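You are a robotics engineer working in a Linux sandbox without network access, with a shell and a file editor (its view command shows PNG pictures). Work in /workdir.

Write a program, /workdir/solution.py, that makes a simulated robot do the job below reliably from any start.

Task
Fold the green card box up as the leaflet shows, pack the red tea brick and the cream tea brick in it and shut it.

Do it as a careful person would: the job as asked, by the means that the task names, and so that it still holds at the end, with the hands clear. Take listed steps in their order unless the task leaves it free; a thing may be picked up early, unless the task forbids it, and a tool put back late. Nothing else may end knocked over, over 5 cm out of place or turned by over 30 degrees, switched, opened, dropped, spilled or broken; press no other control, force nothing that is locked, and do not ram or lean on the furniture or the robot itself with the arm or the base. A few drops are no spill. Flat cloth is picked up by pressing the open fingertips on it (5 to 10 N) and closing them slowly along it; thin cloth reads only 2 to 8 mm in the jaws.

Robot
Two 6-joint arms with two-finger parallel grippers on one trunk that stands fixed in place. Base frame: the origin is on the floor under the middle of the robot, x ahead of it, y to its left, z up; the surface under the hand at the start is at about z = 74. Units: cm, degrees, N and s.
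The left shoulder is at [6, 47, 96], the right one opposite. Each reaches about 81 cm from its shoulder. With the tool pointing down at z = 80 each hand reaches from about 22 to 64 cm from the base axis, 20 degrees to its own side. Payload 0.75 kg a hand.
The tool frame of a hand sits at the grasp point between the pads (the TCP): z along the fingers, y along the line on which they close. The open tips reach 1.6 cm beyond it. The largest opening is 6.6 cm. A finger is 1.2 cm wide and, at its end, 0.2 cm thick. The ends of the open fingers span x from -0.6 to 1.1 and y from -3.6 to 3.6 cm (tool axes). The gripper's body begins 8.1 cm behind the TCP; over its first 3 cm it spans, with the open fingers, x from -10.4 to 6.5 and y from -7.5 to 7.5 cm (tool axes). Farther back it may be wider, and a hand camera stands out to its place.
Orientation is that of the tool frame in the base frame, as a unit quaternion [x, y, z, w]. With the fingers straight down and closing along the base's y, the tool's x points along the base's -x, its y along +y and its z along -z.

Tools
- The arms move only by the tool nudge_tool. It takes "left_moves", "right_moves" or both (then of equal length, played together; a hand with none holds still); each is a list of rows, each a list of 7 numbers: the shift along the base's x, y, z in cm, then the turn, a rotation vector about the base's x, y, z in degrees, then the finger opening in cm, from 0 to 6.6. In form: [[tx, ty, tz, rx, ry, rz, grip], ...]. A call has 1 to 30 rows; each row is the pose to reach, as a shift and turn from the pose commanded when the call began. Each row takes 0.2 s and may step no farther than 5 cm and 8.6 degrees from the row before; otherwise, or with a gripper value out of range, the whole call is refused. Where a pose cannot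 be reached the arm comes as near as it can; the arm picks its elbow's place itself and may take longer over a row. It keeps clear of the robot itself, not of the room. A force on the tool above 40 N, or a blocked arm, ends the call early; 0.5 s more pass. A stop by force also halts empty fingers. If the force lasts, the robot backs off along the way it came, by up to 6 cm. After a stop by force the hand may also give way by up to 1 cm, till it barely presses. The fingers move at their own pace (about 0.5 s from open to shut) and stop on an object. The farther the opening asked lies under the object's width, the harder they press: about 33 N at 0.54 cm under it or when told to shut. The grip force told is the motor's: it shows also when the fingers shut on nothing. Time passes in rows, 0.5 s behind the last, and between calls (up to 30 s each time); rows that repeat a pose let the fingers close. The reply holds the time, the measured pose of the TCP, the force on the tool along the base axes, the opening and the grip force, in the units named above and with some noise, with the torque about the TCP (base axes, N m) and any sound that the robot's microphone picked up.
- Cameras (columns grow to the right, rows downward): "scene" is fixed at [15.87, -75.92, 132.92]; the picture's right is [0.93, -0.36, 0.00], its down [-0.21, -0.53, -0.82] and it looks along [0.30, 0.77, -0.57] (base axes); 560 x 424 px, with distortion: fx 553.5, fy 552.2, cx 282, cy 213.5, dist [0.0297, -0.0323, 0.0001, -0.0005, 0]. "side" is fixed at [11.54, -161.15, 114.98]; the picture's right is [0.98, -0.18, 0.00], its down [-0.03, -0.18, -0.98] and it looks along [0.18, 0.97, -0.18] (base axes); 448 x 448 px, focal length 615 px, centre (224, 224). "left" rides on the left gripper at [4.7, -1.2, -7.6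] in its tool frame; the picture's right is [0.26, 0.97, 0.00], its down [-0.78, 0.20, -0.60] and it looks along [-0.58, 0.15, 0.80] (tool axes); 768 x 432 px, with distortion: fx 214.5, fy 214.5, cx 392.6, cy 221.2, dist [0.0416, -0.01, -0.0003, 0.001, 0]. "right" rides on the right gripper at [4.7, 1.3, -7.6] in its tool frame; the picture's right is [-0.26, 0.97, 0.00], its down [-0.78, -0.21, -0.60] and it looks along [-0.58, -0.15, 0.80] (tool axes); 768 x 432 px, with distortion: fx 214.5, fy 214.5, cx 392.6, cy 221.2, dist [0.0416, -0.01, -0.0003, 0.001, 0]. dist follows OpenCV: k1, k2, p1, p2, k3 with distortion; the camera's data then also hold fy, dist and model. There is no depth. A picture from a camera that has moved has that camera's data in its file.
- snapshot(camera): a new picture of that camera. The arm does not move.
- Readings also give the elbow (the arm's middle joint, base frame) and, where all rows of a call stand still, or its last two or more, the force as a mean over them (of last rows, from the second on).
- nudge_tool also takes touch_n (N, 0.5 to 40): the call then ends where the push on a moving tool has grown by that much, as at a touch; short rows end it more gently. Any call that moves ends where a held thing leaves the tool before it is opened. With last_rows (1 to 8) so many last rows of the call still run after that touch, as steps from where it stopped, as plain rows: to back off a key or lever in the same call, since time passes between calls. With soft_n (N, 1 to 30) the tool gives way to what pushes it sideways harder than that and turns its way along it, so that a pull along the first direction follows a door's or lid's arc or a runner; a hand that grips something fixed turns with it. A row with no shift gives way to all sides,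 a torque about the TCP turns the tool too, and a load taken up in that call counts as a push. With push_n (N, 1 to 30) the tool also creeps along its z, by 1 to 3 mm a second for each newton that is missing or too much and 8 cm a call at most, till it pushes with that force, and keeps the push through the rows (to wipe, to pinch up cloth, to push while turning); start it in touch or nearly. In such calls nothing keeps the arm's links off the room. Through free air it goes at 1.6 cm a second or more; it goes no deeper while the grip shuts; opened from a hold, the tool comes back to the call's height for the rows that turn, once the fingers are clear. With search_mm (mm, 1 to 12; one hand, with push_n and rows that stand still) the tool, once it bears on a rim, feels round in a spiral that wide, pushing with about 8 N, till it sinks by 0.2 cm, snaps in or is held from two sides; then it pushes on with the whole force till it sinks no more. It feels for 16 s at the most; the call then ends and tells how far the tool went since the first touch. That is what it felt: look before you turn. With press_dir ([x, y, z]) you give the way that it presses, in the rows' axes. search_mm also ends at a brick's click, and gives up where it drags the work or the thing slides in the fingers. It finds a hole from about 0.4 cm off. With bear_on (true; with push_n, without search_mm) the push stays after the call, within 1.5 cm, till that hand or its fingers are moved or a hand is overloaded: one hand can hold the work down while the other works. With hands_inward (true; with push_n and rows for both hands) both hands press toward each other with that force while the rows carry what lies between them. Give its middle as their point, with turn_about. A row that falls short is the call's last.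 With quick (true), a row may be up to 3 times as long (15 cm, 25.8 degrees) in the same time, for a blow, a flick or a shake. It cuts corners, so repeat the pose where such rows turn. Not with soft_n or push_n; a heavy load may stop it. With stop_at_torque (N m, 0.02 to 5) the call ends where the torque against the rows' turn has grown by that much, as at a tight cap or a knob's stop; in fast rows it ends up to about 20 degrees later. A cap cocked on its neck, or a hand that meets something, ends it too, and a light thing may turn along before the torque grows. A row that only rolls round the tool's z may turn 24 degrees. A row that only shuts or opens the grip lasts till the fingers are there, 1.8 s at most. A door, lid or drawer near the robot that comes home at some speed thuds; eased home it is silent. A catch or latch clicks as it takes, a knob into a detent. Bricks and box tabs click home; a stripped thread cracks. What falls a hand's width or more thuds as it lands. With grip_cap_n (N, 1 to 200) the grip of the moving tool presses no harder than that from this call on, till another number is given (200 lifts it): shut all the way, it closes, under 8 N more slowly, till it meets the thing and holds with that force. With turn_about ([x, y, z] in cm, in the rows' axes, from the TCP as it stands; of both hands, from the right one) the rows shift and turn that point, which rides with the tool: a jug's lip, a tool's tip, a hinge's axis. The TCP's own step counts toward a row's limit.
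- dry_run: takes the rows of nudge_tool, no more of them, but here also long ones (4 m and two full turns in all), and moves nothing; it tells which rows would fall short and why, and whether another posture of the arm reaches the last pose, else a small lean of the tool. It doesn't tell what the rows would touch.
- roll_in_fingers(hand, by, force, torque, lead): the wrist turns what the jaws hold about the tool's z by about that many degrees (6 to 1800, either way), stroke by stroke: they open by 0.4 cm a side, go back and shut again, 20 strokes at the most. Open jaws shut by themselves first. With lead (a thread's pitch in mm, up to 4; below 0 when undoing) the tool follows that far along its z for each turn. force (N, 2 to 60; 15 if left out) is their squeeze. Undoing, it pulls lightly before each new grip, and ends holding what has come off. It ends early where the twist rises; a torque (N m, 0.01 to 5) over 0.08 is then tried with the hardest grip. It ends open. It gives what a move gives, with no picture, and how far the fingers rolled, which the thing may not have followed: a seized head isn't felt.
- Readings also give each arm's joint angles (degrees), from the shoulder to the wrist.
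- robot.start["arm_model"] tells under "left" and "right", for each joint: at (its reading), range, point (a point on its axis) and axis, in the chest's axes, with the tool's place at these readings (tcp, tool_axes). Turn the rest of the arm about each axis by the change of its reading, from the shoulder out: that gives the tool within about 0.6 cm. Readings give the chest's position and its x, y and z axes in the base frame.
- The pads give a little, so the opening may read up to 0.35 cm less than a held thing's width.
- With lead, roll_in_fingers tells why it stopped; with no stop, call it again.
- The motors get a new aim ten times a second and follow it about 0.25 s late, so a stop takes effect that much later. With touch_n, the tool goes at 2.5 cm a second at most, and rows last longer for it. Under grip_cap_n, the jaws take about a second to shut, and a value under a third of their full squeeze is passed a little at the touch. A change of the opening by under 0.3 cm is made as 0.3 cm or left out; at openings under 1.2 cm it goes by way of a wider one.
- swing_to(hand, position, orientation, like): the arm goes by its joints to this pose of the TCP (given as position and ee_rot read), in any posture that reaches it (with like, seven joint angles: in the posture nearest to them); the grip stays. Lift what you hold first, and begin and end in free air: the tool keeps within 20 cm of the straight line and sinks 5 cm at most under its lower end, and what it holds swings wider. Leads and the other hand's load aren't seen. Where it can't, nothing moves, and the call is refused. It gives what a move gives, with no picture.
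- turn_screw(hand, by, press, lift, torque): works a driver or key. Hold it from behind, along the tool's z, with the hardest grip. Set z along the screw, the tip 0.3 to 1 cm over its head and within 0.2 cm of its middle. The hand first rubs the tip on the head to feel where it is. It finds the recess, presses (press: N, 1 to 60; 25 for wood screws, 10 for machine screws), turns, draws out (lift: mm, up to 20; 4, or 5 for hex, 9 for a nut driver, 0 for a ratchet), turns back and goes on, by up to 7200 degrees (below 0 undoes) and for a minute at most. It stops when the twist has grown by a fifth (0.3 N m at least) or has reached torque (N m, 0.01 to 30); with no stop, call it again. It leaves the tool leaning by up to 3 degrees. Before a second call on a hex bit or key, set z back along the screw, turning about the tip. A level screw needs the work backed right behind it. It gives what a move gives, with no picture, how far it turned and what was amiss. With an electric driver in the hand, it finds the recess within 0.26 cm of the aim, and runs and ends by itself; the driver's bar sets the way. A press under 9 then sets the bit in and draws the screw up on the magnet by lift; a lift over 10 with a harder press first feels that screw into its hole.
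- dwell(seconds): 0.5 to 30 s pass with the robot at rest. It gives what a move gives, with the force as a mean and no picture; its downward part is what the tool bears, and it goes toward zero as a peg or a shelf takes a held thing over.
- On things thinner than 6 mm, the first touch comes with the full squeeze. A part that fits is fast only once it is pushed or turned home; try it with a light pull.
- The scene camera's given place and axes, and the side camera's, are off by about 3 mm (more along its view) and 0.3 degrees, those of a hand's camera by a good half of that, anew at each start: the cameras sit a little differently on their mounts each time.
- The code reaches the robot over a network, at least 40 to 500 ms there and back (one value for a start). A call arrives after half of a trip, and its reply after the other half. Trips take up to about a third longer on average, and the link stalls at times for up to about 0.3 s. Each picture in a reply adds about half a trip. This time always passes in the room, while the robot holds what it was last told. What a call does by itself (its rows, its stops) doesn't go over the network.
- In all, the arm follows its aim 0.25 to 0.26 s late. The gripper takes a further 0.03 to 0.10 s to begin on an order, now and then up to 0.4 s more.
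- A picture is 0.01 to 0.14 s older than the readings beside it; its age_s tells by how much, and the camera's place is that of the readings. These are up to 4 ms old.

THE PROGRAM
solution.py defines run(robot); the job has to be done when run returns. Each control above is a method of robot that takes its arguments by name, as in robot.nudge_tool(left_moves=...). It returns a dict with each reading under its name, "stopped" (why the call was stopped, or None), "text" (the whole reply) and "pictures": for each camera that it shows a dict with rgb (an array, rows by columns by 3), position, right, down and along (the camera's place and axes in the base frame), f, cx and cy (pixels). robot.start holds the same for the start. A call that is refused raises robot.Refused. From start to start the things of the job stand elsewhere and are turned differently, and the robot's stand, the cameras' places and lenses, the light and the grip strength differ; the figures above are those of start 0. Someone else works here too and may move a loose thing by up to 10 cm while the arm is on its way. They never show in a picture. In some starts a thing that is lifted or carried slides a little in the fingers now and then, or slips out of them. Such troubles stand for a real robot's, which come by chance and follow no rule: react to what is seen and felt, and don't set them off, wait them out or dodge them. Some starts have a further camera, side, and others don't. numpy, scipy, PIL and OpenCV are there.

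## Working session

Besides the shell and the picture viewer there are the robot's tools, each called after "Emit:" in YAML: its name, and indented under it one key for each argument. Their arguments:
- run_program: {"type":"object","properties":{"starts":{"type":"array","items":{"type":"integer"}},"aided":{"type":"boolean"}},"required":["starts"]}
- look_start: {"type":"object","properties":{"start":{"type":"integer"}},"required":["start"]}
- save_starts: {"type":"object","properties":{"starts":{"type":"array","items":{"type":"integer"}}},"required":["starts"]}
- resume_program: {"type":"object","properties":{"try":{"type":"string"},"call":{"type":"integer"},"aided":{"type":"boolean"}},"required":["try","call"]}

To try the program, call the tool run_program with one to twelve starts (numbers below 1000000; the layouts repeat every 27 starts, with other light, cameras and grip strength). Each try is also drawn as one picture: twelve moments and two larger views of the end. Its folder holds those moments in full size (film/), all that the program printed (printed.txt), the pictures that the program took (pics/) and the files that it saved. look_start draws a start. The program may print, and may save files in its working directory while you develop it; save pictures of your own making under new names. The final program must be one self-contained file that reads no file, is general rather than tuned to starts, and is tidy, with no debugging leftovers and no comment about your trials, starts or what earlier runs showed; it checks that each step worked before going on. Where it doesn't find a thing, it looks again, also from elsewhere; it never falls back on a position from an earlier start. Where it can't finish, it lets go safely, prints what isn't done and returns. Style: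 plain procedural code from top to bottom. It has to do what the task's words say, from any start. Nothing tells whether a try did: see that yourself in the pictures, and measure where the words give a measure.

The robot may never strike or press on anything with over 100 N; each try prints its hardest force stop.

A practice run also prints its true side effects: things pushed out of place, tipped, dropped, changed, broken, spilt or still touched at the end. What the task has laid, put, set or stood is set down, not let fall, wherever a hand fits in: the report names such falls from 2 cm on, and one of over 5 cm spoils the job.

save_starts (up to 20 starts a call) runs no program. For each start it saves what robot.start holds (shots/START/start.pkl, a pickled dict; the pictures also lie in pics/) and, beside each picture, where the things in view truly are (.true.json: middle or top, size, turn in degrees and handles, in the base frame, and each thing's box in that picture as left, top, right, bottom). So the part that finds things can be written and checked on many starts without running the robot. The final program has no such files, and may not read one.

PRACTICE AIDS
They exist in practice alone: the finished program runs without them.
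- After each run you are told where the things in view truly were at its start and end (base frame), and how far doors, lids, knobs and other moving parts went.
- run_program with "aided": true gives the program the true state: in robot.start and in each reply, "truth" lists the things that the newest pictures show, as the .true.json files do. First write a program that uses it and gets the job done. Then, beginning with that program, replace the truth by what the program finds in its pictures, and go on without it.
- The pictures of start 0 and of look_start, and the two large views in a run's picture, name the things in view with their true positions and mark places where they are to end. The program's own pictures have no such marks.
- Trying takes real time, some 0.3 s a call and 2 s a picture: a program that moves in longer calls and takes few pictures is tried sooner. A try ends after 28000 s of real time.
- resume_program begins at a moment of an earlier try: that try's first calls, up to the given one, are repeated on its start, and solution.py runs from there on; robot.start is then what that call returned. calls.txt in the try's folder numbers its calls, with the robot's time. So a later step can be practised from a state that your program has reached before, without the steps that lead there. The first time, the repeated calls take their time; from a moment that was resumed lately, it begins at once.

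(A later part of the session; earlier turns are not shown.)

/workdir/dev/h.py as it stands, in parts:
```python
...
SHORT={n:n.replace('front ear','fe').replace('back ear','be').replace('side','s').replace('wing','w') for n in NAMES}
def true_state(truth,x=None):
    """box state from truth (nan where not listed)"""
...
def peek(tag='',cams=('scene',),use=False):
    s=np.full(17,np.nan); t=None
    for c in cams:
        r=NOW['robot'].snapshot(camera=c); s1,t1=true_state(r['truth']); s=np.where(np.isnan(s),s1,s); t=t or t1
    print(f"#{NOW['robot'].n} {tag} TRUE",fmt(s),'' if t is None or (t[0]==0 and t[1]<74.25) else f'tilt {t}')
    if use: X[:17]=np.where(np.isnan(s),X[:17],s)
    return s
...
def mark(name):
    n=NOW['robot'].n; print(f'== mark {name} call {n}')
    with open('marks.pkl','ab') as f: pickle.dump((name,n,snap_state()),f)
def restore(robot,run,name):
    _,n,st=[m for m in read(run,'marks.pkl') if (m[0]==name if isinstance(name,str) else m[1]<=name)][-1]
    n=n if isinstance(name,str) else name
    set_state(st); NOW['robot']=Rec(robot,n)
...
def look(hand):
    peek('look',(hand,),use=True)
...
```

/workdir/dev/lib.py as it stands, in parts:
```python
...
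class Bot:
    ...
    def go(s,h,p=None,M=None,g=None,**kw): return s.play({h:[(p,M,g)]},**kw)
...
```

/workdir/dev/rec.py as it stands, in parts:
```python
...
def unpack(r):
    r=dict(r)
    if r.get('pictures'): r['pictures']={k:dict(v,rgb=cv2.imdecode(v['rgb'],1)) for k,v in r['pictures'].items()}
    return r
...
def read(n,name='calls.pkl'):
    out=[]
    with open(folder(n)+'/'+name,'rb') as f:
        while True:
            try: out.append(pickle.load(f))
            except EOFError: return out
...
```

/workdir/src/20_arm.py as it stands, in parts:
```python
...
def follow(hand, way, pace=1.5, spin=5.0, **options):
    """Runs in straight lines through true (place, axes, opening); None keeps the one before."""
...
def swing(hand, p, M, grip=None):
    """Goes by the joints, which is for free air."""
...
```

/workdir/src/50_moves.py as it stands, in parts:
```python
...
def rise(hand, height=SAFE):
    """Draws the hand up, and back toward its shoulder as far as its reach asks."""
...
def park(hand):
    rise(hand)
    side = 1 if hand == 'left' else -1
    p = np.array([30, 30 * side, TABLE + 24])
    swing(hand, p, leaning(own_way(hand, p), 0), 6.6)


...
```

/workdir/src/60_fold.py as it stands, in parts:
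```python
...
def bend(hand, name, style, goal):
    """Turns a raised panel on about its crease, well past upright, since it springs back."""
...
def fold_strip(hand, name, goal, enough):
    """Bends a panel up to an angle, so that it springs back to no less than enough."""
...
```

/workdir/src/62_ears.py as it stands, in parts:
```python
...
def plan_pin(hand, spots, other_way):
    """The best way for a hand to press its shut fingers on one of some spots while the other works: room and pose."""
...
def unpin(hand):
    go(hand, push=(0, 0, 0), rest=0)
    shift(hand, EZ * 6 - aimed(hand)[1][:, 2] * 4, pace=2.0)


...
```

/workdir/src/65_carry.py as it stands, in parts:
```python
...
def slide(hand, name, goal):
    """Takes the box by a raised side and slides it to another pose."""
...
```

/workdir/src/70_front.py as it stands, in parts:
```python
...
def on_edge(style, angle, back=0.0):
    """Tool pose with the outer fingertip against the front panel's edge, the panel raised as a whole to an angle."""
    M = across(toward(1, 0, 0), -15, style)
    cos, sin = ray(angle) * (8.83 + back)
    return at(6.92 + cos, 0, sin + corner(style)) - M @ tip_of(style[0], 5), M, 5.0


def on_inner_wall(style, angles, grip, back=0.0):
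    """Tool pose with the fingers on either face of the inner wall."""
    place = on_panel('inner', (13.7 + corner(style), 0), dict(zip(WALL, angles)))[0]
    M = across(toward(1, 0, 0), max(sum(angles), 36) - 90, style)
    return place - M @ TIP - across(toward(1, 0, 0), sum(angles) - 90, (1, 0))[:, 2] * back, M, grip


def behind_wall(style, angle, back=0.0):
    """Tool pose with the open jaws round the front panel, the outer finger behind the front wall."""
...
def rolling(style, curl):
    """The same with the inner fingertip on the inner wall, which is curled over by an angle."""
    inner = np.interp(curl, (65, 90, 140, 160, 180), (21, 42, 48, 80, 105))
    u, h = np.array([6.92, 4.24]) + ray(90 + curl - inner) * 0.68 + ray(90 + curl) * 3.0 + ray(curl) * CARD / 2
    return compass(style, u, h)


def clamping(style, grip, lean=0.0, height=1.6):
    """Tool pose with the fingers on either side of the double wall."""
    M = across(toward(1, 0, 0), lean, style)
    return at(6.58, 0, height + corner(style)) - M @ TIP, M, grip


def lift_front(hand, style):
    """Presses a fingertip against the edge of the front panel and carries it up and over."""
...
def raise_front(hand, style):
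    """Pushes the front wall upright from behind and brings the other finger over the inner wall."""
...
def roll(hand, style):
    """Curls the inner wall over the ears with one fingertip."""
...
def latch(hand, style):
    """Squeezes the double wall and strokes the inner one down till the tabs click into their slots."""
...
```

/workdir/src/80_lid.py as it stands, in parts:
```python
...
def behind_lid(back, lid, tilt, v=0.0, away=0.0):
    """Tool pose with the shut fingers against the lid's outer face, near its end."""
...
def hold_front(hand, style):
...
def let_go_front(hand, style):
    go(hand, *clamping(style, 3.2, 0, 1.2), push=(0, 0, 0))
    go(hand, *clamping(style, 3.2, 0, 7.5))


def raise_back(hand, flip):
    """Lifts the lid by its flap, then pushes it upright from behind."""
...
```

Emit:
resume_program:
  try: "runs/060_start20"
  call: 56
  aided: true

```text
start 20: the program ran to its end; ended at 473 s after 153 calls; force stops 0; side effects: none; picture: runs/061_start20/film.png
truly, at the start (base frame, cm): green card box middle [40.9, 8.6, 74.1], turned 14.0 degrees; tea brick middle [40.4, -22.4, 74.8], turned -54.0 degrees; green card box inside top [40.9, 8.8, 74.3], turned 14.0 degrees; tea brick middle [54.5, -25.3, 74.8], turned -113.0 degrees; green card box inner wall middle [44.2, -4.7, 74.1], turned to 0.0 degrees (shut 90.0, open 0.0); green card box left side middle [31.5, 6.4, 74.1], turned to 0.0 degrees (shut 90.0, open 0.0); green card box left front ear middle [33.7, -2.5, 74.1], turned to -0.0 degrees (shut 90.0, open 0.0); green card box wall top middle [43.6, -2.4, 74.1], turned to -0.0 degrees (shut 90.0, open 0.0); green card box left back ear middle [29.4, 15.0, 74.1], turned to 0.0 degrees (shut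 90.0, open 0.0); green card box front wall middle [43.1, -0.1, 74.1], turned to -0.0 degrees (shut 90.0, open 0.0); green card box back wall middle [38.8, 17.4, 74.1], turned to -0.0 degrees (shut 90.0, open 0.0); green card box left lid wing middle [28.3, 23.8, 74.1], turned to 0.0 degrees (shut 90.0, open 0.0); green card box right front ear middle [52.5, 2.1, 74.1], turned to -0.0 degrees (shut 90.0, open 0.0); green card box lid middle [36.8, 25.6, 74.1], turned to 0.0 degrees (shut 90.0, open 0.0); green card box right side middle [50.4, 10.9, 74.1], turned to 0.0 degrees (shut 90.0, open 0.0); green card box right back ear middle [48.3, 19.6, 74.1], turned to 0.0 degrees (shut 90.0, open 0.0)
truly, at the end (base frame, cm): green card box middle [39.8, 13.2, 74.2], turned 42.0 degrees; tea brick middle [40.4, -22.4, 74.8], turned -54.0 degrees; green card box inside top [39.7, 13.3, 74.3], turned 42.0 degrees; tea brick middle [54.5, -25.3, 74.8], turned -113.0 degrees; green card box lid middle [28.3, 26.2, 74.1], turned to 0.0 degrees (shut 90.0, open 0.0); green card box back wall middle [33.9, 19.9, 74.2], turned to -0.0 degrees (shut 90.0, open 0.0); green card box right back ear middle [39.7, 22.0, 76.6], turned to 87.0 degrees (shut 90.0, open 0.0); green card box left back ear middle [31.2, 14.5, 76.5], turned to 87.4 degrees (shut 90.0, open 0.0); green card box right lid wing middle [34.6, 32.2, 74.2], turned to 0.1 degrees (shut 90.0, open 0.0); green card box left lid wing middle [21.6, 20.6, 74.2], turned to 0.1 degrees (shut 90.0, open 0.0); green card box lid flap middle [22.9, 32.2, 74.2], turned to 0.0 degrees (shut 90.0, open 0.0); green card box left side middle [33.9, 8.0, 76.2], turned to 83.2 degrees (shut 90.0, open 0.0); green card box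 right side middle [45.9, 18.6, 76.2], turned to 78.9 degrees (shut 90.0, open 0.0); green card box left front ear middle [40.3, 4.7, 76.5], turned to 87.8 degrees (shut 90.0, open 0.0); green card box right front ear middle [48.5, 11.8, 76.6], turned to 85.0 degrees (shut 90.0, open 0.0); green card box front wall middle [45.8, 6.5, 74.1], turned to 0.0 degrees (shut 90.0, open 0.0)
truly, parts that move: green card box inner wall turns from 90 (shut) to 0 (open) degrees: 0 at the start, 0 to 1.7 on the way, 0.6 at the end; green card box left side turns from 90 (shut) to 0 (open) degrees: 0 at the start, 0 to 139.4 on the way, 83.2 at the end; green card box left front ear turns from 90 (shut) to 0 (open) degrees: -0 at the start, -10.7 to 146.8 on the way, 87.8 at the end; green card box wall top turns from 90 (shut) to 0 (open) degrees: -0 at the start, -0.2 to 0.9 on the way, 0.6 at the end; green card box left back ear turns from 90 (shut) to 0 (open) degrees: 0 at the start, -10.7 to 146.7 on the way, 87.4 at the end; green card box front wall turns from 90 (shut) to 0 (open) degrees: -0 at the start, -2.5 to 0.2 on the way, 0 at the end; green card box back wall turns from 90 (shut) to 0 (open) degrees: -0 at the start, -0.3 to 0.4 on the way, -0 at the end; green card box left lid wing turns from 90 (shut) to 0 (open) degrees: 0 at the start, 0 to 0.1 on the way, 0.1 at the end
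#59 look TRUE (40.12,12.86,-76.7) s-=53 
#64 bend side- rest 53 g 2.07 f 3.4 tips [-0.18 -4.6   0.42] [-0.18 -6.33  1.55] want 150 is 139
#69 look TRUE (40.62,12.80,-76.5) s-=83 
== mark side- call 69
#77 look TRUE (38.24,15.90,-50.0) s-=82 
#80 look TRUE (38.24,15.90,-50.0) s-=82 
#93 prise side+ rest 0 a 1.2 lean -3.2 span 5.36 got (5.23, np.float64(-0.26))->3.51 f 0.1 is 21
#97 look TRUE (37.76,15.48,-49.9) s+=21 s-=82 
#106 prise side+ rest 21 a 1.9 lean -1.4 span 5.80 got (5.58, np.float64(-0.15))->3.67 f 0.2 is 103
#110 look TRUE (37.74,15.32,-49.9) s+=53 s-=82 
#115 bend side+ rest 53 g 2.03 f 2.9 tips [-0.18  4.94  0.41] [-0.19  6.64  1.51] want 150 is 135
#120 look TRUE (37.36,15.14,-49.7) s+=81 s-=82 
== mark side+ call 120
#128 look TRUE (39.88,13.10,-49.9) s+=80 s-=82 
front ear+ 1.3 left (1, 8)
#133 pin r tcp [14.39 -6.5   1.72] miss [ 0.13 -0.36 -0.29] rot [-0.6 -0.1 -0.4] F [ 1.  1. 17.] g 0.0 24.8 
#140 ear front ear+ got 0.2->0.23 want 147 is 142
#140  l tcp [5.03 6.93 4.61] miss [ 0.48 -0.09  0.29] rot [-0.  -0.6  1.4] F [ 0. -0.  4.] g 0.23 33.1 
#146 after TRUE (39.70,13.08,-49.3) s+=79 fe+=85 s-=82 
== mark front ear+ call 146
back ear+ 1.4 left (-1, 0)
#153 pin r tcp [13.48 -0.99  1.87] miss [-0.11 -0.43 -0.34] rot [-0.8  0.1  0.3] F [-1. -2. 18.] g 0.0 25.1 
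#160 ear back ear+ got 0.2->0.2 want 147 is 146
#160  l tcp [-3.91  6.65  4.46] miss [ 0.44 -0.36  0.03] rot [ 0.1 -0.4 -0.7] F [-1. -1.  0.] g 0.2 33.1 
#166 after TRUE (39.66,13.12,-48.8) s+=79 fe+=85 be+=87 s-=82 
== mark back ear+ call 166
back ear- 1.2 left (1, 0)
#173 ear back ear- got 0.2->0.2 want 147 is 146
#173  l tcp [-4.   -6.45  4.59] miss [0.35 0.31 0.21] rot [-0.3 -0.5  0.5] F [-1.  1.  1.] g 0.2 32.8 
#179 after TRUE (39.66,13.12,-48.8) front=-2 s+=79 fe+=85 be+=87 s-=83 be-=87 
== mark back ear- call 179
front ear- 1.3 right (1, 8)
#188 pin l tcp [-14.78   0.09   2.04] miss [-0.45 -0.03  0.03] rot [-0.2  0.7  0.3] F [-2. -0. 22.] g 0.0 25.7 
#197 ear front ear- got 0.2->0.2 want 147 is 147
#197  r tcp [ 4.32 -6.37  4.91] miss [0.36 0.12 0.48] rot [-0.4 -0.2 -0.3] F [-1.  4. -1.] g 0.2 33.1 
#203 after TRUE (39.80,13.23,-48.1) be+=87 s-=83 fe-=88 be-=87 
== mark front ear- call 203
#209 end TRUE (39.82,13.20,-48.5) s+=79 fe+=85 be+=87 s-=83 fe-=88 be-=87 
== mark ears call 209
```

```bash
cd /workdir
cat > solution.py <<'E'
import sys; sys.path.insert(0,'/workdir/dev')
from h import *
def run(robot):
    restore(robot,61,'ears'); h='right'; style=(-1,32)
    slide('left','side-',np.array([42,11,-55.])); look('left')
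    way=[on_edge(style,62,-1.2)]+[on_inner_wall(style,a,0) for a in ((45,58,11),(0,70,52))]
    sp,pose=plan_pin('left',[(-9,2)],way); print(sp); pin('left',pose,18); mark('pinned')
    for k in range(3):
        lift_front(h,style); look(h)
        if X[ANGLE['front']]>15: break
    else: return
    mark('lifted')
    hem(h,style); look(h); mark('hemmed')
    way=[behind_wall(style,a) for a in (9,50,88)]+[rolling(style,75)]
    unpin('left'); pin('left',plan_pin('left',[(-1.5,4),(-3,4)],way)[1],18)
    raise_front(h,style); mark('up')
    roll(h,style); mark('rolled')
    ok=latch(h,style)
    go(h,grip=3.5); go(h,*clamping(style,3.5,0,8));  peek('open',(h,'scene'),use=True); mark('front')
E
```

```text
(no output)
```

Emit:
resume_program:
  try: "runs/061_start20"
  call: 209
  aided: true

```text
start 20: the program ran to its end; ended at 621 s after 96 calls; force stops 0; side effects: none; picture: runs/062_start20/film.png
truly, at the start (base frame, cm): green card box middle [40.9, 8.6, 74.1], turned 14.0 degrees; tea brick middle [40.4, -22.4, 74.8], turned -54.0 degrees; green card box inside top [40.9, 8.8, 74.3], turned 14.0 degrees; tea brick middle [54.5, -25.3, 74.8], turned -113.0 degrees; green card box inner wall middle [44.2, -4.7, 74.1], turned to 0.0 degrees (shut 90.0, open 0.0); green card box left side middle [31.5, 6.4, 74.1], turned to 0.0 degrees (shut 90.0, open 0.0); green card box left front ear middle [33.7, -2.5, 74.1], turned to -0.0 degrees (shut 90.0, open 0.0); green card box wall top middle [43.6, -2.4, 74.1], turned to -0.0 degrees (shut 90.0, open 0.0); green card box left back ear middle [29.4, 15.0, 74.1], turned to 0.0 degrees (shut 90.0, open 0.0); green card box front wall middle [43.1, -0.1, 74.1], turned to -0.0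 degrees (shut 90.0, open 0.0); green card box back wall middle [38.8, 17.4, 74.1], turned to -0.0 degrees (shut 90.0, open 0.0); green card box left lid wing middle [28.3, 23.8, 74.1], turned to 0.0 degrees (shut 90.0, open 0.0); green card box right front ear middle [52.5, 2.1, 74.1], turned to -0.0 degrees (shut 90.0, open 0.0); green card box lid middle [36.8, 25.6, 74.1], turned to 0.0 degrees (shut 90.0, open 0.0); green card box right side middle [50.4, 10.9, 74.1], turned to 0.0 degrees (shut 90.0, open 0.0); green card box right back ear middle [48.3, 19.6, 74.1], turned to 0.0 degrees (shut 90.0, open 0.0)
truly, at the end (base frame, cm): green card box middle [42.9, 11.6, 74.2], turned 39.0 degrees; tea brick middle [40.4, -22.4, 74.8], turned -54.0 degrees; green card box inside top [42.8, 11.7, 74.3], turned 39.0 degrees; tea brick middle [54.5, -25.3, 74.8], turned -113.0 degrees; green card box wall top middle [47.1, 6.5, 78.3], turned to 82.9 degrees (shut 90.0, open 0.0); green card box inner wall middle [46.8, 6.8, 76.3], turned to 96.0 degrees (shut 90.0, open 0.0); green card box front wall middle [47.3, 6.2, 76.2], turned to 89.3 degrees (shut 90.0, open 0.0); green card box left front ear middle [43.1, 3.3, 76.3], turned to 89.5 degrees (shut 90.0, open 0.0); green card box right front ear middle [51.0, 9.7, 76.3], turned to 89.5 degrees (shut 90.0, open 0.0); green card box left side middle [36.9, 6.7, 76.2], turned to 88.7 degrees (shut 90.0, open 0.0); green card box right back ear middle [42.8, 20.2, 76.2], turned to 86.7 degrees (shut 90.0, open 0.0); green card box right side middle [48.9, 16.5, 76.2], turned to 88.7 degrees (shut 90.0, open 0.0); green card box back wall middle [37.2, 18.6, 74.2], turned to -0.0 degrees (shut 90.0, open 0.0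); green card box left back ear middle [34.5, 13.4, 76.2], turned to 87.2 degrees (shut 90.0, open 0.0); green card box lid middle [31.9, 25.1, 74.2], turned to 0.0 degrees (shut 90.0, open 0.0); green card box right lid wing middle [38.5, 30.8, 74.2], turned to 0.1 degrees (shut 90.0, open 0.0)
truly, parts that move: green card box inner wall turns from 90 (shut) to 0 (open) degrees: 0 at the start, 0 to 99.7 on the way, 96 at the end; green card box left side turns from 90 (shut) to 0 (open) degrees: 0 at the start, 0 to 139.4 on the way, 88.7 at the end; green card box left front ear turns from 90 (shut) to 0 (open) degrees: -0 at the start, -10.7 to 146.8 on the way, 89.5 at the end; green card box wall top turns from 90 (shut) to 0 (open) degrees: -0 at the start, -0.2 to 105 on the way, 82.9 at the end; green card box left back ear turns from 90 (shut) to 0 (open) degrees: 0 at the start, -10.7 to 146.7 on the way, 87.2 at the end; green card box front wall turns from 90 (shut) to 0 (open) degrees: -0 at the start, -2.5 to 91.3 on the way, 89.3 at the end; green card box back wall turns from 90 (shut) to 0 (open) degrees: -0 at the start, -0.8 to 5.3 on the way, -0 at the end; green card box left lid wing turns from 90 (shut) to 0 (open) degrees: 0 at the start, 0 to 0.1 on the way, 0.1 at the end
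t=10 top=56 inner=8 s+=79 fe+=85 be+=87 fe-=88 be-=87 
== mark hemmed call 258
#270 87 r tcp [ 5.45 -0.66  6.32] miss [ 0.26 -0.03 -0.13] rot [ 0.3 -0.3 -0.6] F [ 5. -1. -0.] g 6.59 1.4 
#271  TRUE (42.30,10.72,-53.8) front=85 top=54 inner=8 s+=79 fe+=91 be+=87 s-=83 fe-=89 be-=87 
== mark up call 272
#274 95 r tcp [ 6.04 -1.16  4.25] miss [ 0.   -0.54 -1.02] rot [-1.  -0.6  0.2] F [ 2. -3.  2.] g 4.33 0.4 
    [ 3.36 -0.55  3.75] [] #275  TRUE (42.28,10.78,-54.2) front=89 top=89 inner=15 s+=89 fe+=95 be+=87 s-=89 fe-=95 be-=87 
#279 115 r tcp [ 6.   -1.27  3.37] miss [ 0.04 -0.64 -0.99] rot [-1.6 -0.3 -0.1] F [ 1. -5.  7.] g 4.1 0.7 
    [ 3.48 -0.66  2.59] [] #280  TRUE (42.06,11.00,-54.2) front=88 top=98 inner=26 s+=90 fe+=90 be+=87 s-=90 fe-=90 be-=87 
#281 130 r tcp [ 5.89 -1.2   3.04] miss [-0.11 -0.57 -0.79] rot [-1.  -0.1  0.1] F [ 2. -5.  6.] g 3.47 1.1 
    [ 3.74 -0.6   1.96] [] #282  TRUE (42.12,10.90,-54.1) front=88 top=98 inner=35 s+=90 fe+=90 be+=87 s-=90 fe-=90 be-=87 
#283 150 r tcp [ 5.94 -1.21  2.71] miss [-0.24 -0.59 -0.71] rot [-0.7  0.2  0.2] F [ 2. -6.  3.] g 2.42 2.8 
    [ 4.45 -0.61  1.29] [] #284  TRUE (42.00,11.06,-54.5) front=88 top=98 inner=54 s+=90 fe+=90 be+=87 s-=90 fe-=90 be-=87 
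#285 172 r tcp [ 5.98 -1.06  2.96] miss [-0.61 -0.43 -0.33] rot [-0.4  0.8 -0.1] F [ 1. -7.  3.] g 2.03 31.4 
    [ 4.79 -0.44  1.42] [] #286  TRUE (42.18,11.12,-54.2) front=88 top=97 inner=60 s+=90 fe+=90 be+=87 s-=90 fe-=90 be-=87 tilt (1, 74.3)
== mark rolled call 286
#288 sq 16 r tcp [ 6.37 -0.77  4.04] miss [-0.3  -0.14 -0.28] rot [-0.1  0.4 -0.1] F [-1.  3. -3.] g 2.03 17.2 
[]#289  TRUE (42.72,10.90,-54.1) front=88 top=96 inner=62 s+=90 fe+=90 be+=87 s-=90 fe-=90 be-=87 tilt (3, 75.1)
#291 stroke r tcp [ 6.49 -0.89  2.38] miss [ 0.42 -0.27 -0.66] rot [-0.5  0.7 -1.2] F [ 4. -4. 17.] g 2.73 15.2 
[]#292  TRUE (42.60,10.50,-53.1) front=91 top=80 inner=82 s+=89 fe+=93 be+=87 s-=89 fe-=93 be-=87 
#296 sq 22 r tcp [ 6.71 -0.81  3.9 ] miss [ 0.04 -0.18 -0.43] rot [-0.1 -0.5  0.4] F [-1.  4.  0.] g 0.86 23.6 
[]#297  TRUE (42.56,11.22,-52.1) front=90 top=82 inner=99 s+=88 fe+=90 be+=87 s-=88 fe-=90 be-=87 tilt (1, 74.3)
#299 stroke r tcp [ 6.55 -0.49  3.61] miss [0.49 0.13 0.56] rot [ 0.2  0.6 -1.6] F [ 1. -4. 24.] g 1.33 21.4 
[]#300  TRUE (42.86,11.24,-51.9) front=91 top=82 inner=98 s+=89 fe+=90 be+=87 s-=89 fe-=90 be-=87 
#305 open TRUE (42.90,11.62,-50.7) front=89 top=83 inner=96 s+=89 fe+=90 be+=87 s-=89 fe-=90 be-=87 
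== mark front call 305
```

```bash
cd /workdir; cut -c1-200 runs/062_start20/printed.txt | head -26; python - <<'E'
import sys; sys.path.insert(0,'dev')
from rec import *
for n,x in enumerate(read('62')):
    if n>284 and x[0]!='snapshot':
        t=unpack(x[2])['text']
        print(n,[l for l in t.split('\n') if 'heard' in l])
E
python dev/show.py 62 right,scene 258 286 304 305 -s 0.9 -c 2
```

```text
#217 look TRUE (41.92,10.92,-54.8) s+=79 fe+=85 be+=87 s-=83 fe-=88 be-=87 
0.8030108017997354
== mark pinned call 221
#227 18 r tcp [13.32 -0.56  5.28] miss [-0.01  0.06  0.04] rot [ 0.1  0.4 -0.2] F [ 6.  5. -2.] g 5.03 3.2 
#228  TRUE (41.99,10.99,-54.5) front=8 top=6 inner=5 back=3 s+=79 fe+=85 be+=87 fe-=88 be-=87 tilt (3, 74.5)
#229 62 r tcp [ 8.49 -0.54  9.51] miss [-0.03  0.09  0.26] rot [0.3 0.4 0.2] F [ 3. -5.  2.] g 4.99 0.8 
#230  TRUE (41.98,10.98,-54.5) front=50 top=9 inner=8 back=5 s+=79 fe+=85 be+=87 s-=83 fe-=88 be-=87 tilt (5, 74.8)
#232 look TRUE (41.99,10.97,-54.6) front=22 s+=79 fe+=85 be+=87 fe-=88 be-=87 
== mark lifted call 232
#237 (55, 8, 7) TRUE (42.02,10.99,-54.3) front=40 top=15 inner=15 s+=79 fe+=85 be+=87 fe-=88 be-=87 
#239 (55, 14, 12) TRUE (42.02,10.99,-54.3) front=48 top=18 inner=15 s+=79 fe+=85 be+=87 fe-=88 be-=87 
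#241 (52, 30, 11) TRUE (42.02,10.98,-54.2) front=53 top=26 inner=15 s+=79 fe+=85 be+=87 s-=83 fe-=88 be-=87 
#243 (40, 58, 11) TRUE (42.02,10.98,-54.2) front=40 top=64 inner=8 s+=79 fe+=85 be+=87 s-=83 fe-=88 be-=87 
#245 (6, 106, 10) TRUE (42.02,10.98,-54.2) front=10 top=105 inner=8 s+=79 fe+=85 be+=87 s-=83 fe-=88 be-=87 
#247 (3, 60, 5) TRUE (41.99,10.91,-54.3) top=60 inner=6 s+=79 fe+=85 be+=87 fe-=88 be-=87 
#249 (0, 64, 14) TRUE (42.09,10.89,-54.5) top=61 inner=13 s+=79 fe+=85 be+=87 fe-=88 be-=87 
#251 (0, 68, 32) TRUE (42.20,10.84,-53.6) top=76 inner=17 s+=79 fe+=85 be+=87 s-=83 fe-=88 be-=87 
#253 (0, 70, 52) TRUE (42.28,10.82,-53.4) top=94 inner=22 s+=79 fe+=85 be+=87 s-=83 fe-=88 be-=87 
#255 (8, 54, 21) TRUE (42.25,10.77,-53.8) front=8 top=66 inner=9 s+=79 fe+=85 be+=87 fe-=88 be-=87 
#258 look TRUE (42.25,10.77,-53.8) front=10 top=56 inner=8 s+=79 fe+=85 be+=87 fe-=88 be-=87 
== mark hemmed call 258
#270 87 r tcp [ 5.45 -0.66  6.32] miss [ 0.26 -0.03 -0.13] rot [ 0.3 -0.3 -0.6] F [ 5. -1. -0.] g 6.59 1.4 
#271  TRUE (42.30,10.72,-53.8) front=85 top=54 inner=8 s+=79 fe+=91 be+=87 s-=83 fe-=89 be-=87 
== mark up call 272
#274 95 r tcp [ 6.04 -1.16  4.25] miss [ 0.   -0.54 -1.02] rot [-1.  -0.6  0.2] F [ 2. -3.  2.] g 4.33 0.4 
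    [ 3.36 -0.55  3.75] [] #275  TRUE (42.28,10.78,-54.2) front=89 top=89 inner=15 s+=89 fe+=95 be+=87 s-=89 fe-=95 be-=87 
285 []
287 []
288 []
290 []
291 []
293 []
294 []
295 ['heard: click, click']
296 []
298 []
299 []
301 []
302 []
303 []
[258, 286, 304, 305]
```

View /workdir/v.png

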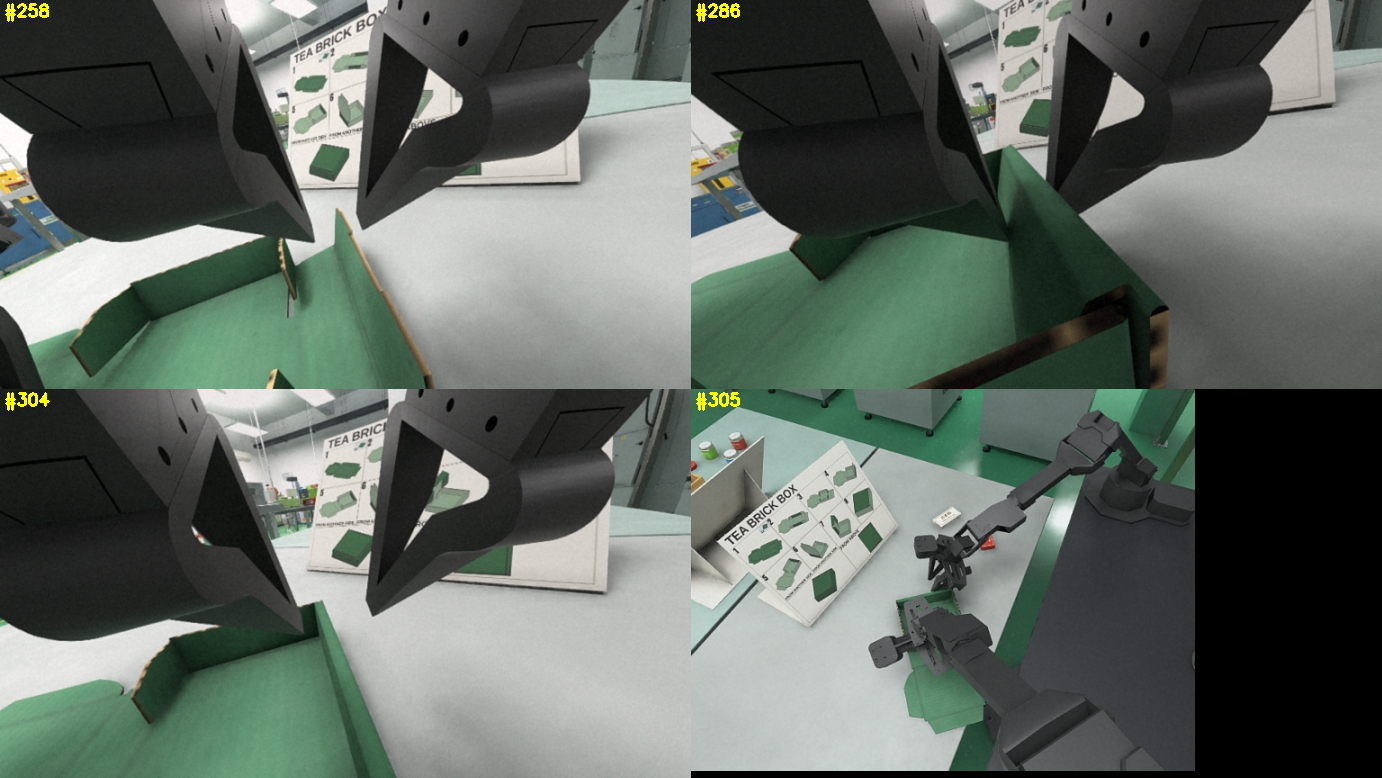

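```bash
cd /workdir
cat > solution.py <<'E'
import sys; sys.path.insert(0,'/workdir/dev')
from h import *
def run(robot):
    restore(robot,62,'front'); st=(-1,32)
    park('right'); rise('left')
    slide('left','side-',np.array([45,9,-62.])); look('left'); mark('slid')
    for name,goal,enough in (('wing+',163,85),('wing-',163,85),('flap',175,95)):
        fold_strip('left',name,goal,enough); mark(name)
    hold_front('right',st); mark('held')
    raise_back('left',1); let_go_front('right',st); park('left'); peek('',('scene','side'),use=True); mark('back')
E
```

```text
(no output)
```

Emit:
resume_program:
  try: "runs/062_start20"
  call: 305
  aided: true

```text
start 20: the program ran to its end; ended at 987 s after 208 calls; force stops 0; side effects: none; picture: runs/063_start20/film.png
truly, at the start (base frame, cm): green card box middle [40.9, 8.6, 74.1], turned 14.0 degrees; tea brick middle [40.4, -22.4, 74.8], turned -54.0 degrees; green card box inside top [40.9, 8.8, 74.3], turned 14.0 degrees; tea brick middle [54.5, -25.3, 74.8], turned -113.0 degrees; green card box inner wall middle [44.2, -4.7, 74.1], turned to 0.0 degrees (shut 90.0, open 0.0); green card box left side middle [31.5, 6.4, 74.1], turned to 0.0 degrees (shut 90.0, open 0.0); green card box left front ear middle [33.7, -2.5, 74.1], turned to -0.0 degrees (shut 90.0, open 0.0); green card box wall top middle [43.6, -2.4, 74.1], turned to -0.0 degrees (shut 90.0, open 0.0); green card box left back ear middle [29.4, 15.0, 74.1], turned to 0.0 degrees (shut 90.0, open 0.0); green card box front wall middle [43.1, -0.1, 74.1], turned to -0.0 degrees (shut 90.0, open 0.0); green card box back wall middle [38.8, 17.4, 74.1], turned to -0.0 degrees (shut 90.0, open 0.0); green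 card box left lid wing middle [28.3, 23.8, 74.1], turned to 0.0 degrees (shut 90.0, open 0.0); green card box right front ear middle [52.5, 2.1, 74.1], turned to -0.0 degrees (shut 90.0, open 0.0); green card box lid middle [36.8, 25.6, 74.1], turned to 0.0 degrees (shut 90.0, open 0.0); green card box right side middle [50.4, 10.9, 74.1], turned to 0.0 degrees (shut 90.0, open 0.0); green card box right back ear middle [48.3, 19.6, 74.1], turned to 0.0 degrees (shut 90.0, open 0.0)
truly, at the end (base frame, cm): green card box middle [47.1, 6.9, 74.1], turned 30.0 degrees; tea brick middle [40.4, -22.4, 74.8], turned -54.0 degrees; green card box inside top [47.0, 7.1, 74.3], turned 30.0 degrees; tea brick middle [54.5, -25.3, 74.8], turned -113.0 degrees; green card box wall top middle [50.4, 1.2, 78.3], turned to 84.4 degrees (shut 90.0, open 0.0); green card box inner wall middle [50.2, 1.5, 76.3], turned to 94.6 degrees (shut 90.0, open 0.0); green card box front wall middle [50.5, 0.9, 76.2], turned to 89.3 degrees (shut 90.0, open 0.0); green card box left side middle [40.4, 3.1, 76.2], turned to 88.8 degrees (shut 90.0, open 0.0); green card box right side middle [53.8, 10.8, 76.2], turned to 88.8 degrees (shut 90.0, open 0.0); green card box right back ear middle [48.4, 15.4, 76.2], turned to 86.8 degrees (shut 90.0, open 0.0); green card box lid flap middle [39.1, 20.9, 87.6], turned to 97.5 degrees (shut 90.0, open 0.0); green card box back wall middle [42.8, 14.5, 75.2], turned to 30.5 degrees (shut 90.0, open 0.0); green card box left lid wing middle [34.5, 14.6, 82.6], turned to 94.4 degrees (shut 90.0, open 0.0); green card box lid middle [40.1, 19.1, 81.6], turned to 25.9 degrees (shut 90.0, open 0.0); green card box right lid wing middle [47.1, 21.8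, 82.6], turned to 82.1 degrees (shut 90.0, open 0.0); box leaflet middle [79.2, 4.1, 87.3], turned -96.0 degrees
truly, parts that move: green card box inner wall turns from 90 (shut) to 0 (open) degrees: 0 at the start, 0 to 99.7 on the way, 94.6 at the end; green card box left side turns from 90 (shut) to 0 (open) degrees: 0 at the start, 0 to 90.3 on the way, 88.8 at the end; green card box left front ear turns from 90 (shut) to 0 (open) degrees: -0 at the start, -0 to 97.8 on the way, 90 at the end; green card box wall top turns from 90 (shut) to 0 (open) degrees: -0 at the start, -0 to 105 on the way, 84.4 at the end; green card box left back ear turns from 90 (shut) to 0 (open) degrees: 0 at the start, 0 to 87.4 on the way, 87 at the end; green card box front wall turns from 90 (shut) to 0 (open) degrees: -0 at the start, -0.1 to 91.3 on the way, 89.3 at the end; green card box back wall turns from 90 (shut) to 0 (open) degrees: -0 at the start, -0.8 to 60.9 on the way, 30.5 at the end; green card box left lid wing turns from 90 (shut) to 0 (open) degrees: 0 at the start, 0 to 157.8 on the way, 94.4 at the end
   5.57   0.94] want 163 is 162
#385 look TRUE (45.36,8.45,-59.0) top=83 inner=96 s+=89 fe+=90 be+=87 w+=97 s-=89 be-=87 
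== mark wing+ call 385
#388 look TRUE (45.36,8.45,-59.0) top=83 inner=96 s+=89 be+=87 w+=97 s-=89 fe-=90 be-=87 
#400 prise wing- rest 0 a 1.2 lean -3.5 span 4.56 got (4.25, np.float64(-0.25))->1.83 f 0.2 is 15
#404 look TRUE (45.38,8.39,-59.2) top=83 inner=96 s+=89 be+=87 w+=97 s-=89 fe-=90 be-=87 w-=15 
#411 prise wing- rest 15 a 2.1 lean -1.4 span 5.36 got (5.07, np.float64(-0.11))->3.47 f 10.1 is 83
#415 look TRUE (45.53,8.42,-59.3) top=83 inner=96 s+=89 be+=87 w+=97 s-=89 fe-=90 be-=87 w-=42 
#421 prise wing- rest 42 a 3.3 lean -1.4 span 5.80 got (5.3, np.float64(-0.13))->1.79 f 0.2 is 144
#425 look TRUE (45.66,8.39,-59.1) top=83 inner=96 s+=89 be+=87 w+=82 s-=89 fe-=90 be-=87 w-=76 
#431 bend wing- rest 76 g 2.07 f 0.1 tips [-18.46  -3.53   0.32] [-18.46  -5.5    0.95] want 163 is 158
#436 look TRUE (45.80,8.36,-59.7) top=83 inner=96 s+=89 be+=87 w+=82 s-=89 fe-=90 be-=87 w-=94 
== mark wing- call 436
#439 look TRUE (45.80,8.36,-59.6) front=89 top=83 inner=96 s+=89 be+=87 w+=82 s-=89 be-=87 w-=94 
#451 prise flap rest 0 a 1.2 lean -3.8 span 4.41 got (4.02, np.float64(-0.27))->2.92 f 5.0 is 47
#455 look TRUE (46.40,7.56,-59.6) front=89 top=83 inner=96 flap=23 s+=89 be+=86 w+=82 s-=89 be-=87 w-=94 
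#464 prise flap rest 23 a 2.6 lean -1.4 span 5.59 got (5.26, np.float64(-0.14))->1.72 f 0.3 is 132
#468 look TRUE (46.70,7.32,-59.5) front=89 top=83 inner=96 flap=68 s+=89 be+=86 w+=82 s-=89 be-=87 w-=94 
#473 bend flap rest 68 g 1.83 f 0.1 tips [-20.55  -0.24   0.29] [-22.37  -0.23   0.5 ] want 175 is 170
#478 look TRUE (47.00,6.98,-59.5) front=89 top=83 inner=96 flap=102 s+=89 be+=86 w+=82 s-=89 be-=87 w-=94 
== mark flap call 478
== mark held call 482
#489 32 l tcp [-19.74  -0.42  12.19] miss [-0.04 -0.07  0.24] rot [-0.1 -0.4 -0.2] F [-5. -4. -0.] g 0.2 32.7 
#491  TRUE (46.70,7.24,-59.7) front=91 top=85 inner=96 lid=11 flap=81 s+=89 fe+=90 be+=86 w+=82 s-=89 fe-=90 be-=87 w-=94 
#498  TRUE (46.70,7.24,-59.7) front=91 top=85 inner=96 flap=98 s+=89 be+=86 w+=82 s-=89 fe-=90 be-=87 w-=94 
#502 90 l tcp [-5.51  0.08 15.8 ] miss [ 0.01  0.08 -0.36] rot [0.2 0.4 0.1] F [-5. -2.  1.] g 0.0 26.1 
#504  TRUE (47.14,6.90,-60.2) front=91 top=85 inner=96 back=60 lid=50 flap=98 s+=89 be+=87 w+=82 s-=89 be-=87 w-=94 
#513  TRUE (47.10,6.90,-60.2) front=89 top=84 inner=95 back=30 lid=26 flap=98 s+=89 be+=87 w+=82 s-=89 w-=94 
== mark back call 513
```

```bash
cd /workdir; cut -c1-200 runs/063_start20/printed.txt | head -24; python dev/show.py 63 left,side,scene -f 490 -s 0.8 -c 3
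```

```text
#315 look TRUE (45.10,8.94,-61.4) front=89 top=83 inner=96 s+=89 fe+=90 be+=87 s-=89 fe-=90 be-=87 
== mark slid call 315
#318 look TRUE (45.10,8.94,-61.4) top=83 inner=96 s+=89 fe+=90 be+=87 s-=89 be-=87 
#330 prise wing+ rest 0 a 1.2 lean -2.9 span 4.56 got (4.76, np.float64(-0.25))->1.83 f 0.1 is 0
#334 look TRUE (45.32,8.96,-61.5) top=83 inner=96 s+=89 fe+=90 be+=87 s-=89 be-=87 
#345 prise wing+ rest 0 a 1.2 lean -3.1 span 4.56 got (4.64, np.float64(-0.25))->2.03 f 0.2 is 4
#349 look TRUE (45.56,9.02,-61.0) top=83 inner=96 s+=89 fe+=90 be+=87 w+=4 s-=89 be-=87 
#360 prise wing+ rest 4 a 1.4 lean -3.1 span 4.78 got (4.88, np.float64(-0.26))->3.24 f 6.3 is 51
#364 look TRUE (45.26,8.65,-59.0) top=83 inner=96 s+=89 fe+=90 be+=87 w+=29 s-=89 be-=87 
#371 prise wing+ rest 29 a 2.9 lean -1.4 span 5.80 got (5.73, np.float64(-0.18))->1.95 f 0.2 is 140
#375 look TRUE (45.42,8.57,-58.8) top=83 inner=96 s+=89 fe+=90 be+=87 w+=72 s-=89 be-=87 
#380 bend wing+ rest 72 g 2.03 f 0.0 tips [-18.44   3.63   0.35] [-18.44   5.57   0.94] want 163 is 162
#385 look TRUE (45.36,8.45,-59.0) top=83 inner=96 s+=89 fe+=90 be+=87 w+=97 s-=89 be-=87 
== mark wing+ call 385
#388 look TRUE (45.36,8.45,-59.0) top=83 inner=96 s+=89 be+=87 w+=97 s-=89 fe-=90 be-=87 
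#400 prise wing- rest 0 a 1.2 lean -3.5 span 4.56 got (4.25, np.float64(-0.25))->1.83 f 0.2 is 15
#404 look TRUE (45.38,8.39,-59.2) top=83 inner=96 s+=89 be+=87 w+=97 s-=89 fe-=90 be-=87 w-=15 
#411 prise wing- rest 15 a 2.1 lean -1.4 span 5.36 got (5.07, np.float64(-0.11))->3.47 f 10.1 is 83
#415 look TRUE (45.53,8.42,-59.3) top=83 inner=96 s+=89 be+=87 w+=97 s-=89 fe-=90 be-=87 w-=42 
#421 prise wing- rest 42 a 3.3 lean -1.4 span 5.80 got (5.3, np.float64(-0.13))->1.79 f 0.2 is 144
#425 look TRUE (45.66,8.39,-59.1) top=83 inner=96 s+=89 be+=87 w+=82 s-=89 fe-=90 be-=87 w-=76 
#431 bend wing- rest 76 g 2.07 f 0.1 tips [-18.46  -3.53   0.32] [-18.46  -5.5    0.95] want 163 is 158
#436 look TRUE (45.80,8.36,-59.7) top=83 inner=96 s+=89 be+=87 w+=82 s-=89 fe-=90 be-=87 w-=94 
== mark wing- call 436
[490, 491, 496, 497, 498, 503, 504, 512, 513]
```

View /workdir/v.png

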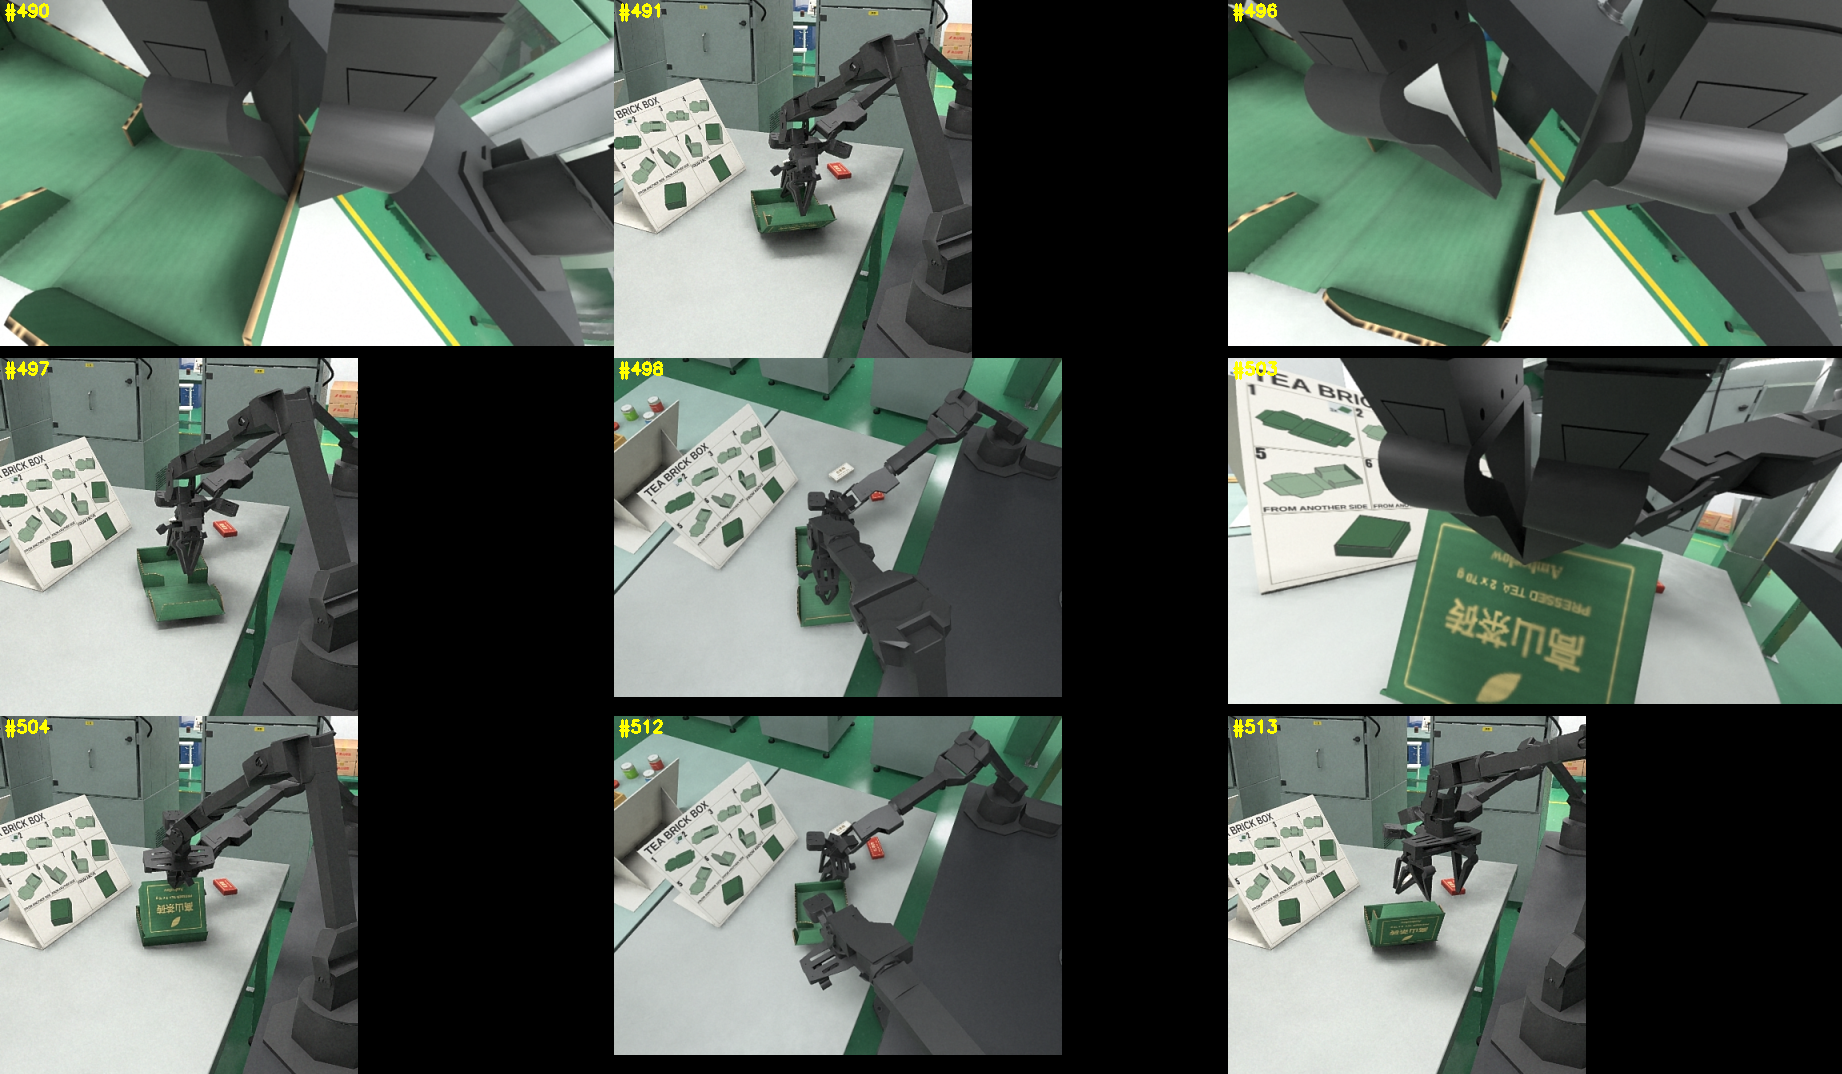

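```bash
cd /workdir
cat > solution.py <<'E'
import sys; sys.path.insert(0,'/workdir/dev')
from h import *
def fine(tag):
    s=np.full(17,np.nan)
    for c in ('side','right'):
        s1=true_state(NOW['robot'].snapshot(camera=c)['truth'])[0]; s=np.where(np.isnan(s),s1,s)
    print(tag,NOW['robot'].n,s[:3],' '.join(f"{SHORT[n]}={s[ANGLE[n]]:.1f}" for n in ('back','lid','back ear+','back ear-','side+','side-')))
def run(robot):
    restore(robot,63,498); hand='left'; fine('start')
    p, M, grip = behind_lid(11, 0, 20, 0, 2.5)
    swing(hand, p + EZ * 9, M, grip)
    go(hand, p)
    ARM[hand]['spot'] = TIP
    last=11
    for goal in (25,40,50,58,66,74,82):
        follow(hand, [behind_lid(back, 0, np.interp(back, (20, 70), (20, 35))) for back in np.linspace(last, goal, 3)]); last=goal
        fine(goal)
E
```

```text
(no output)
```

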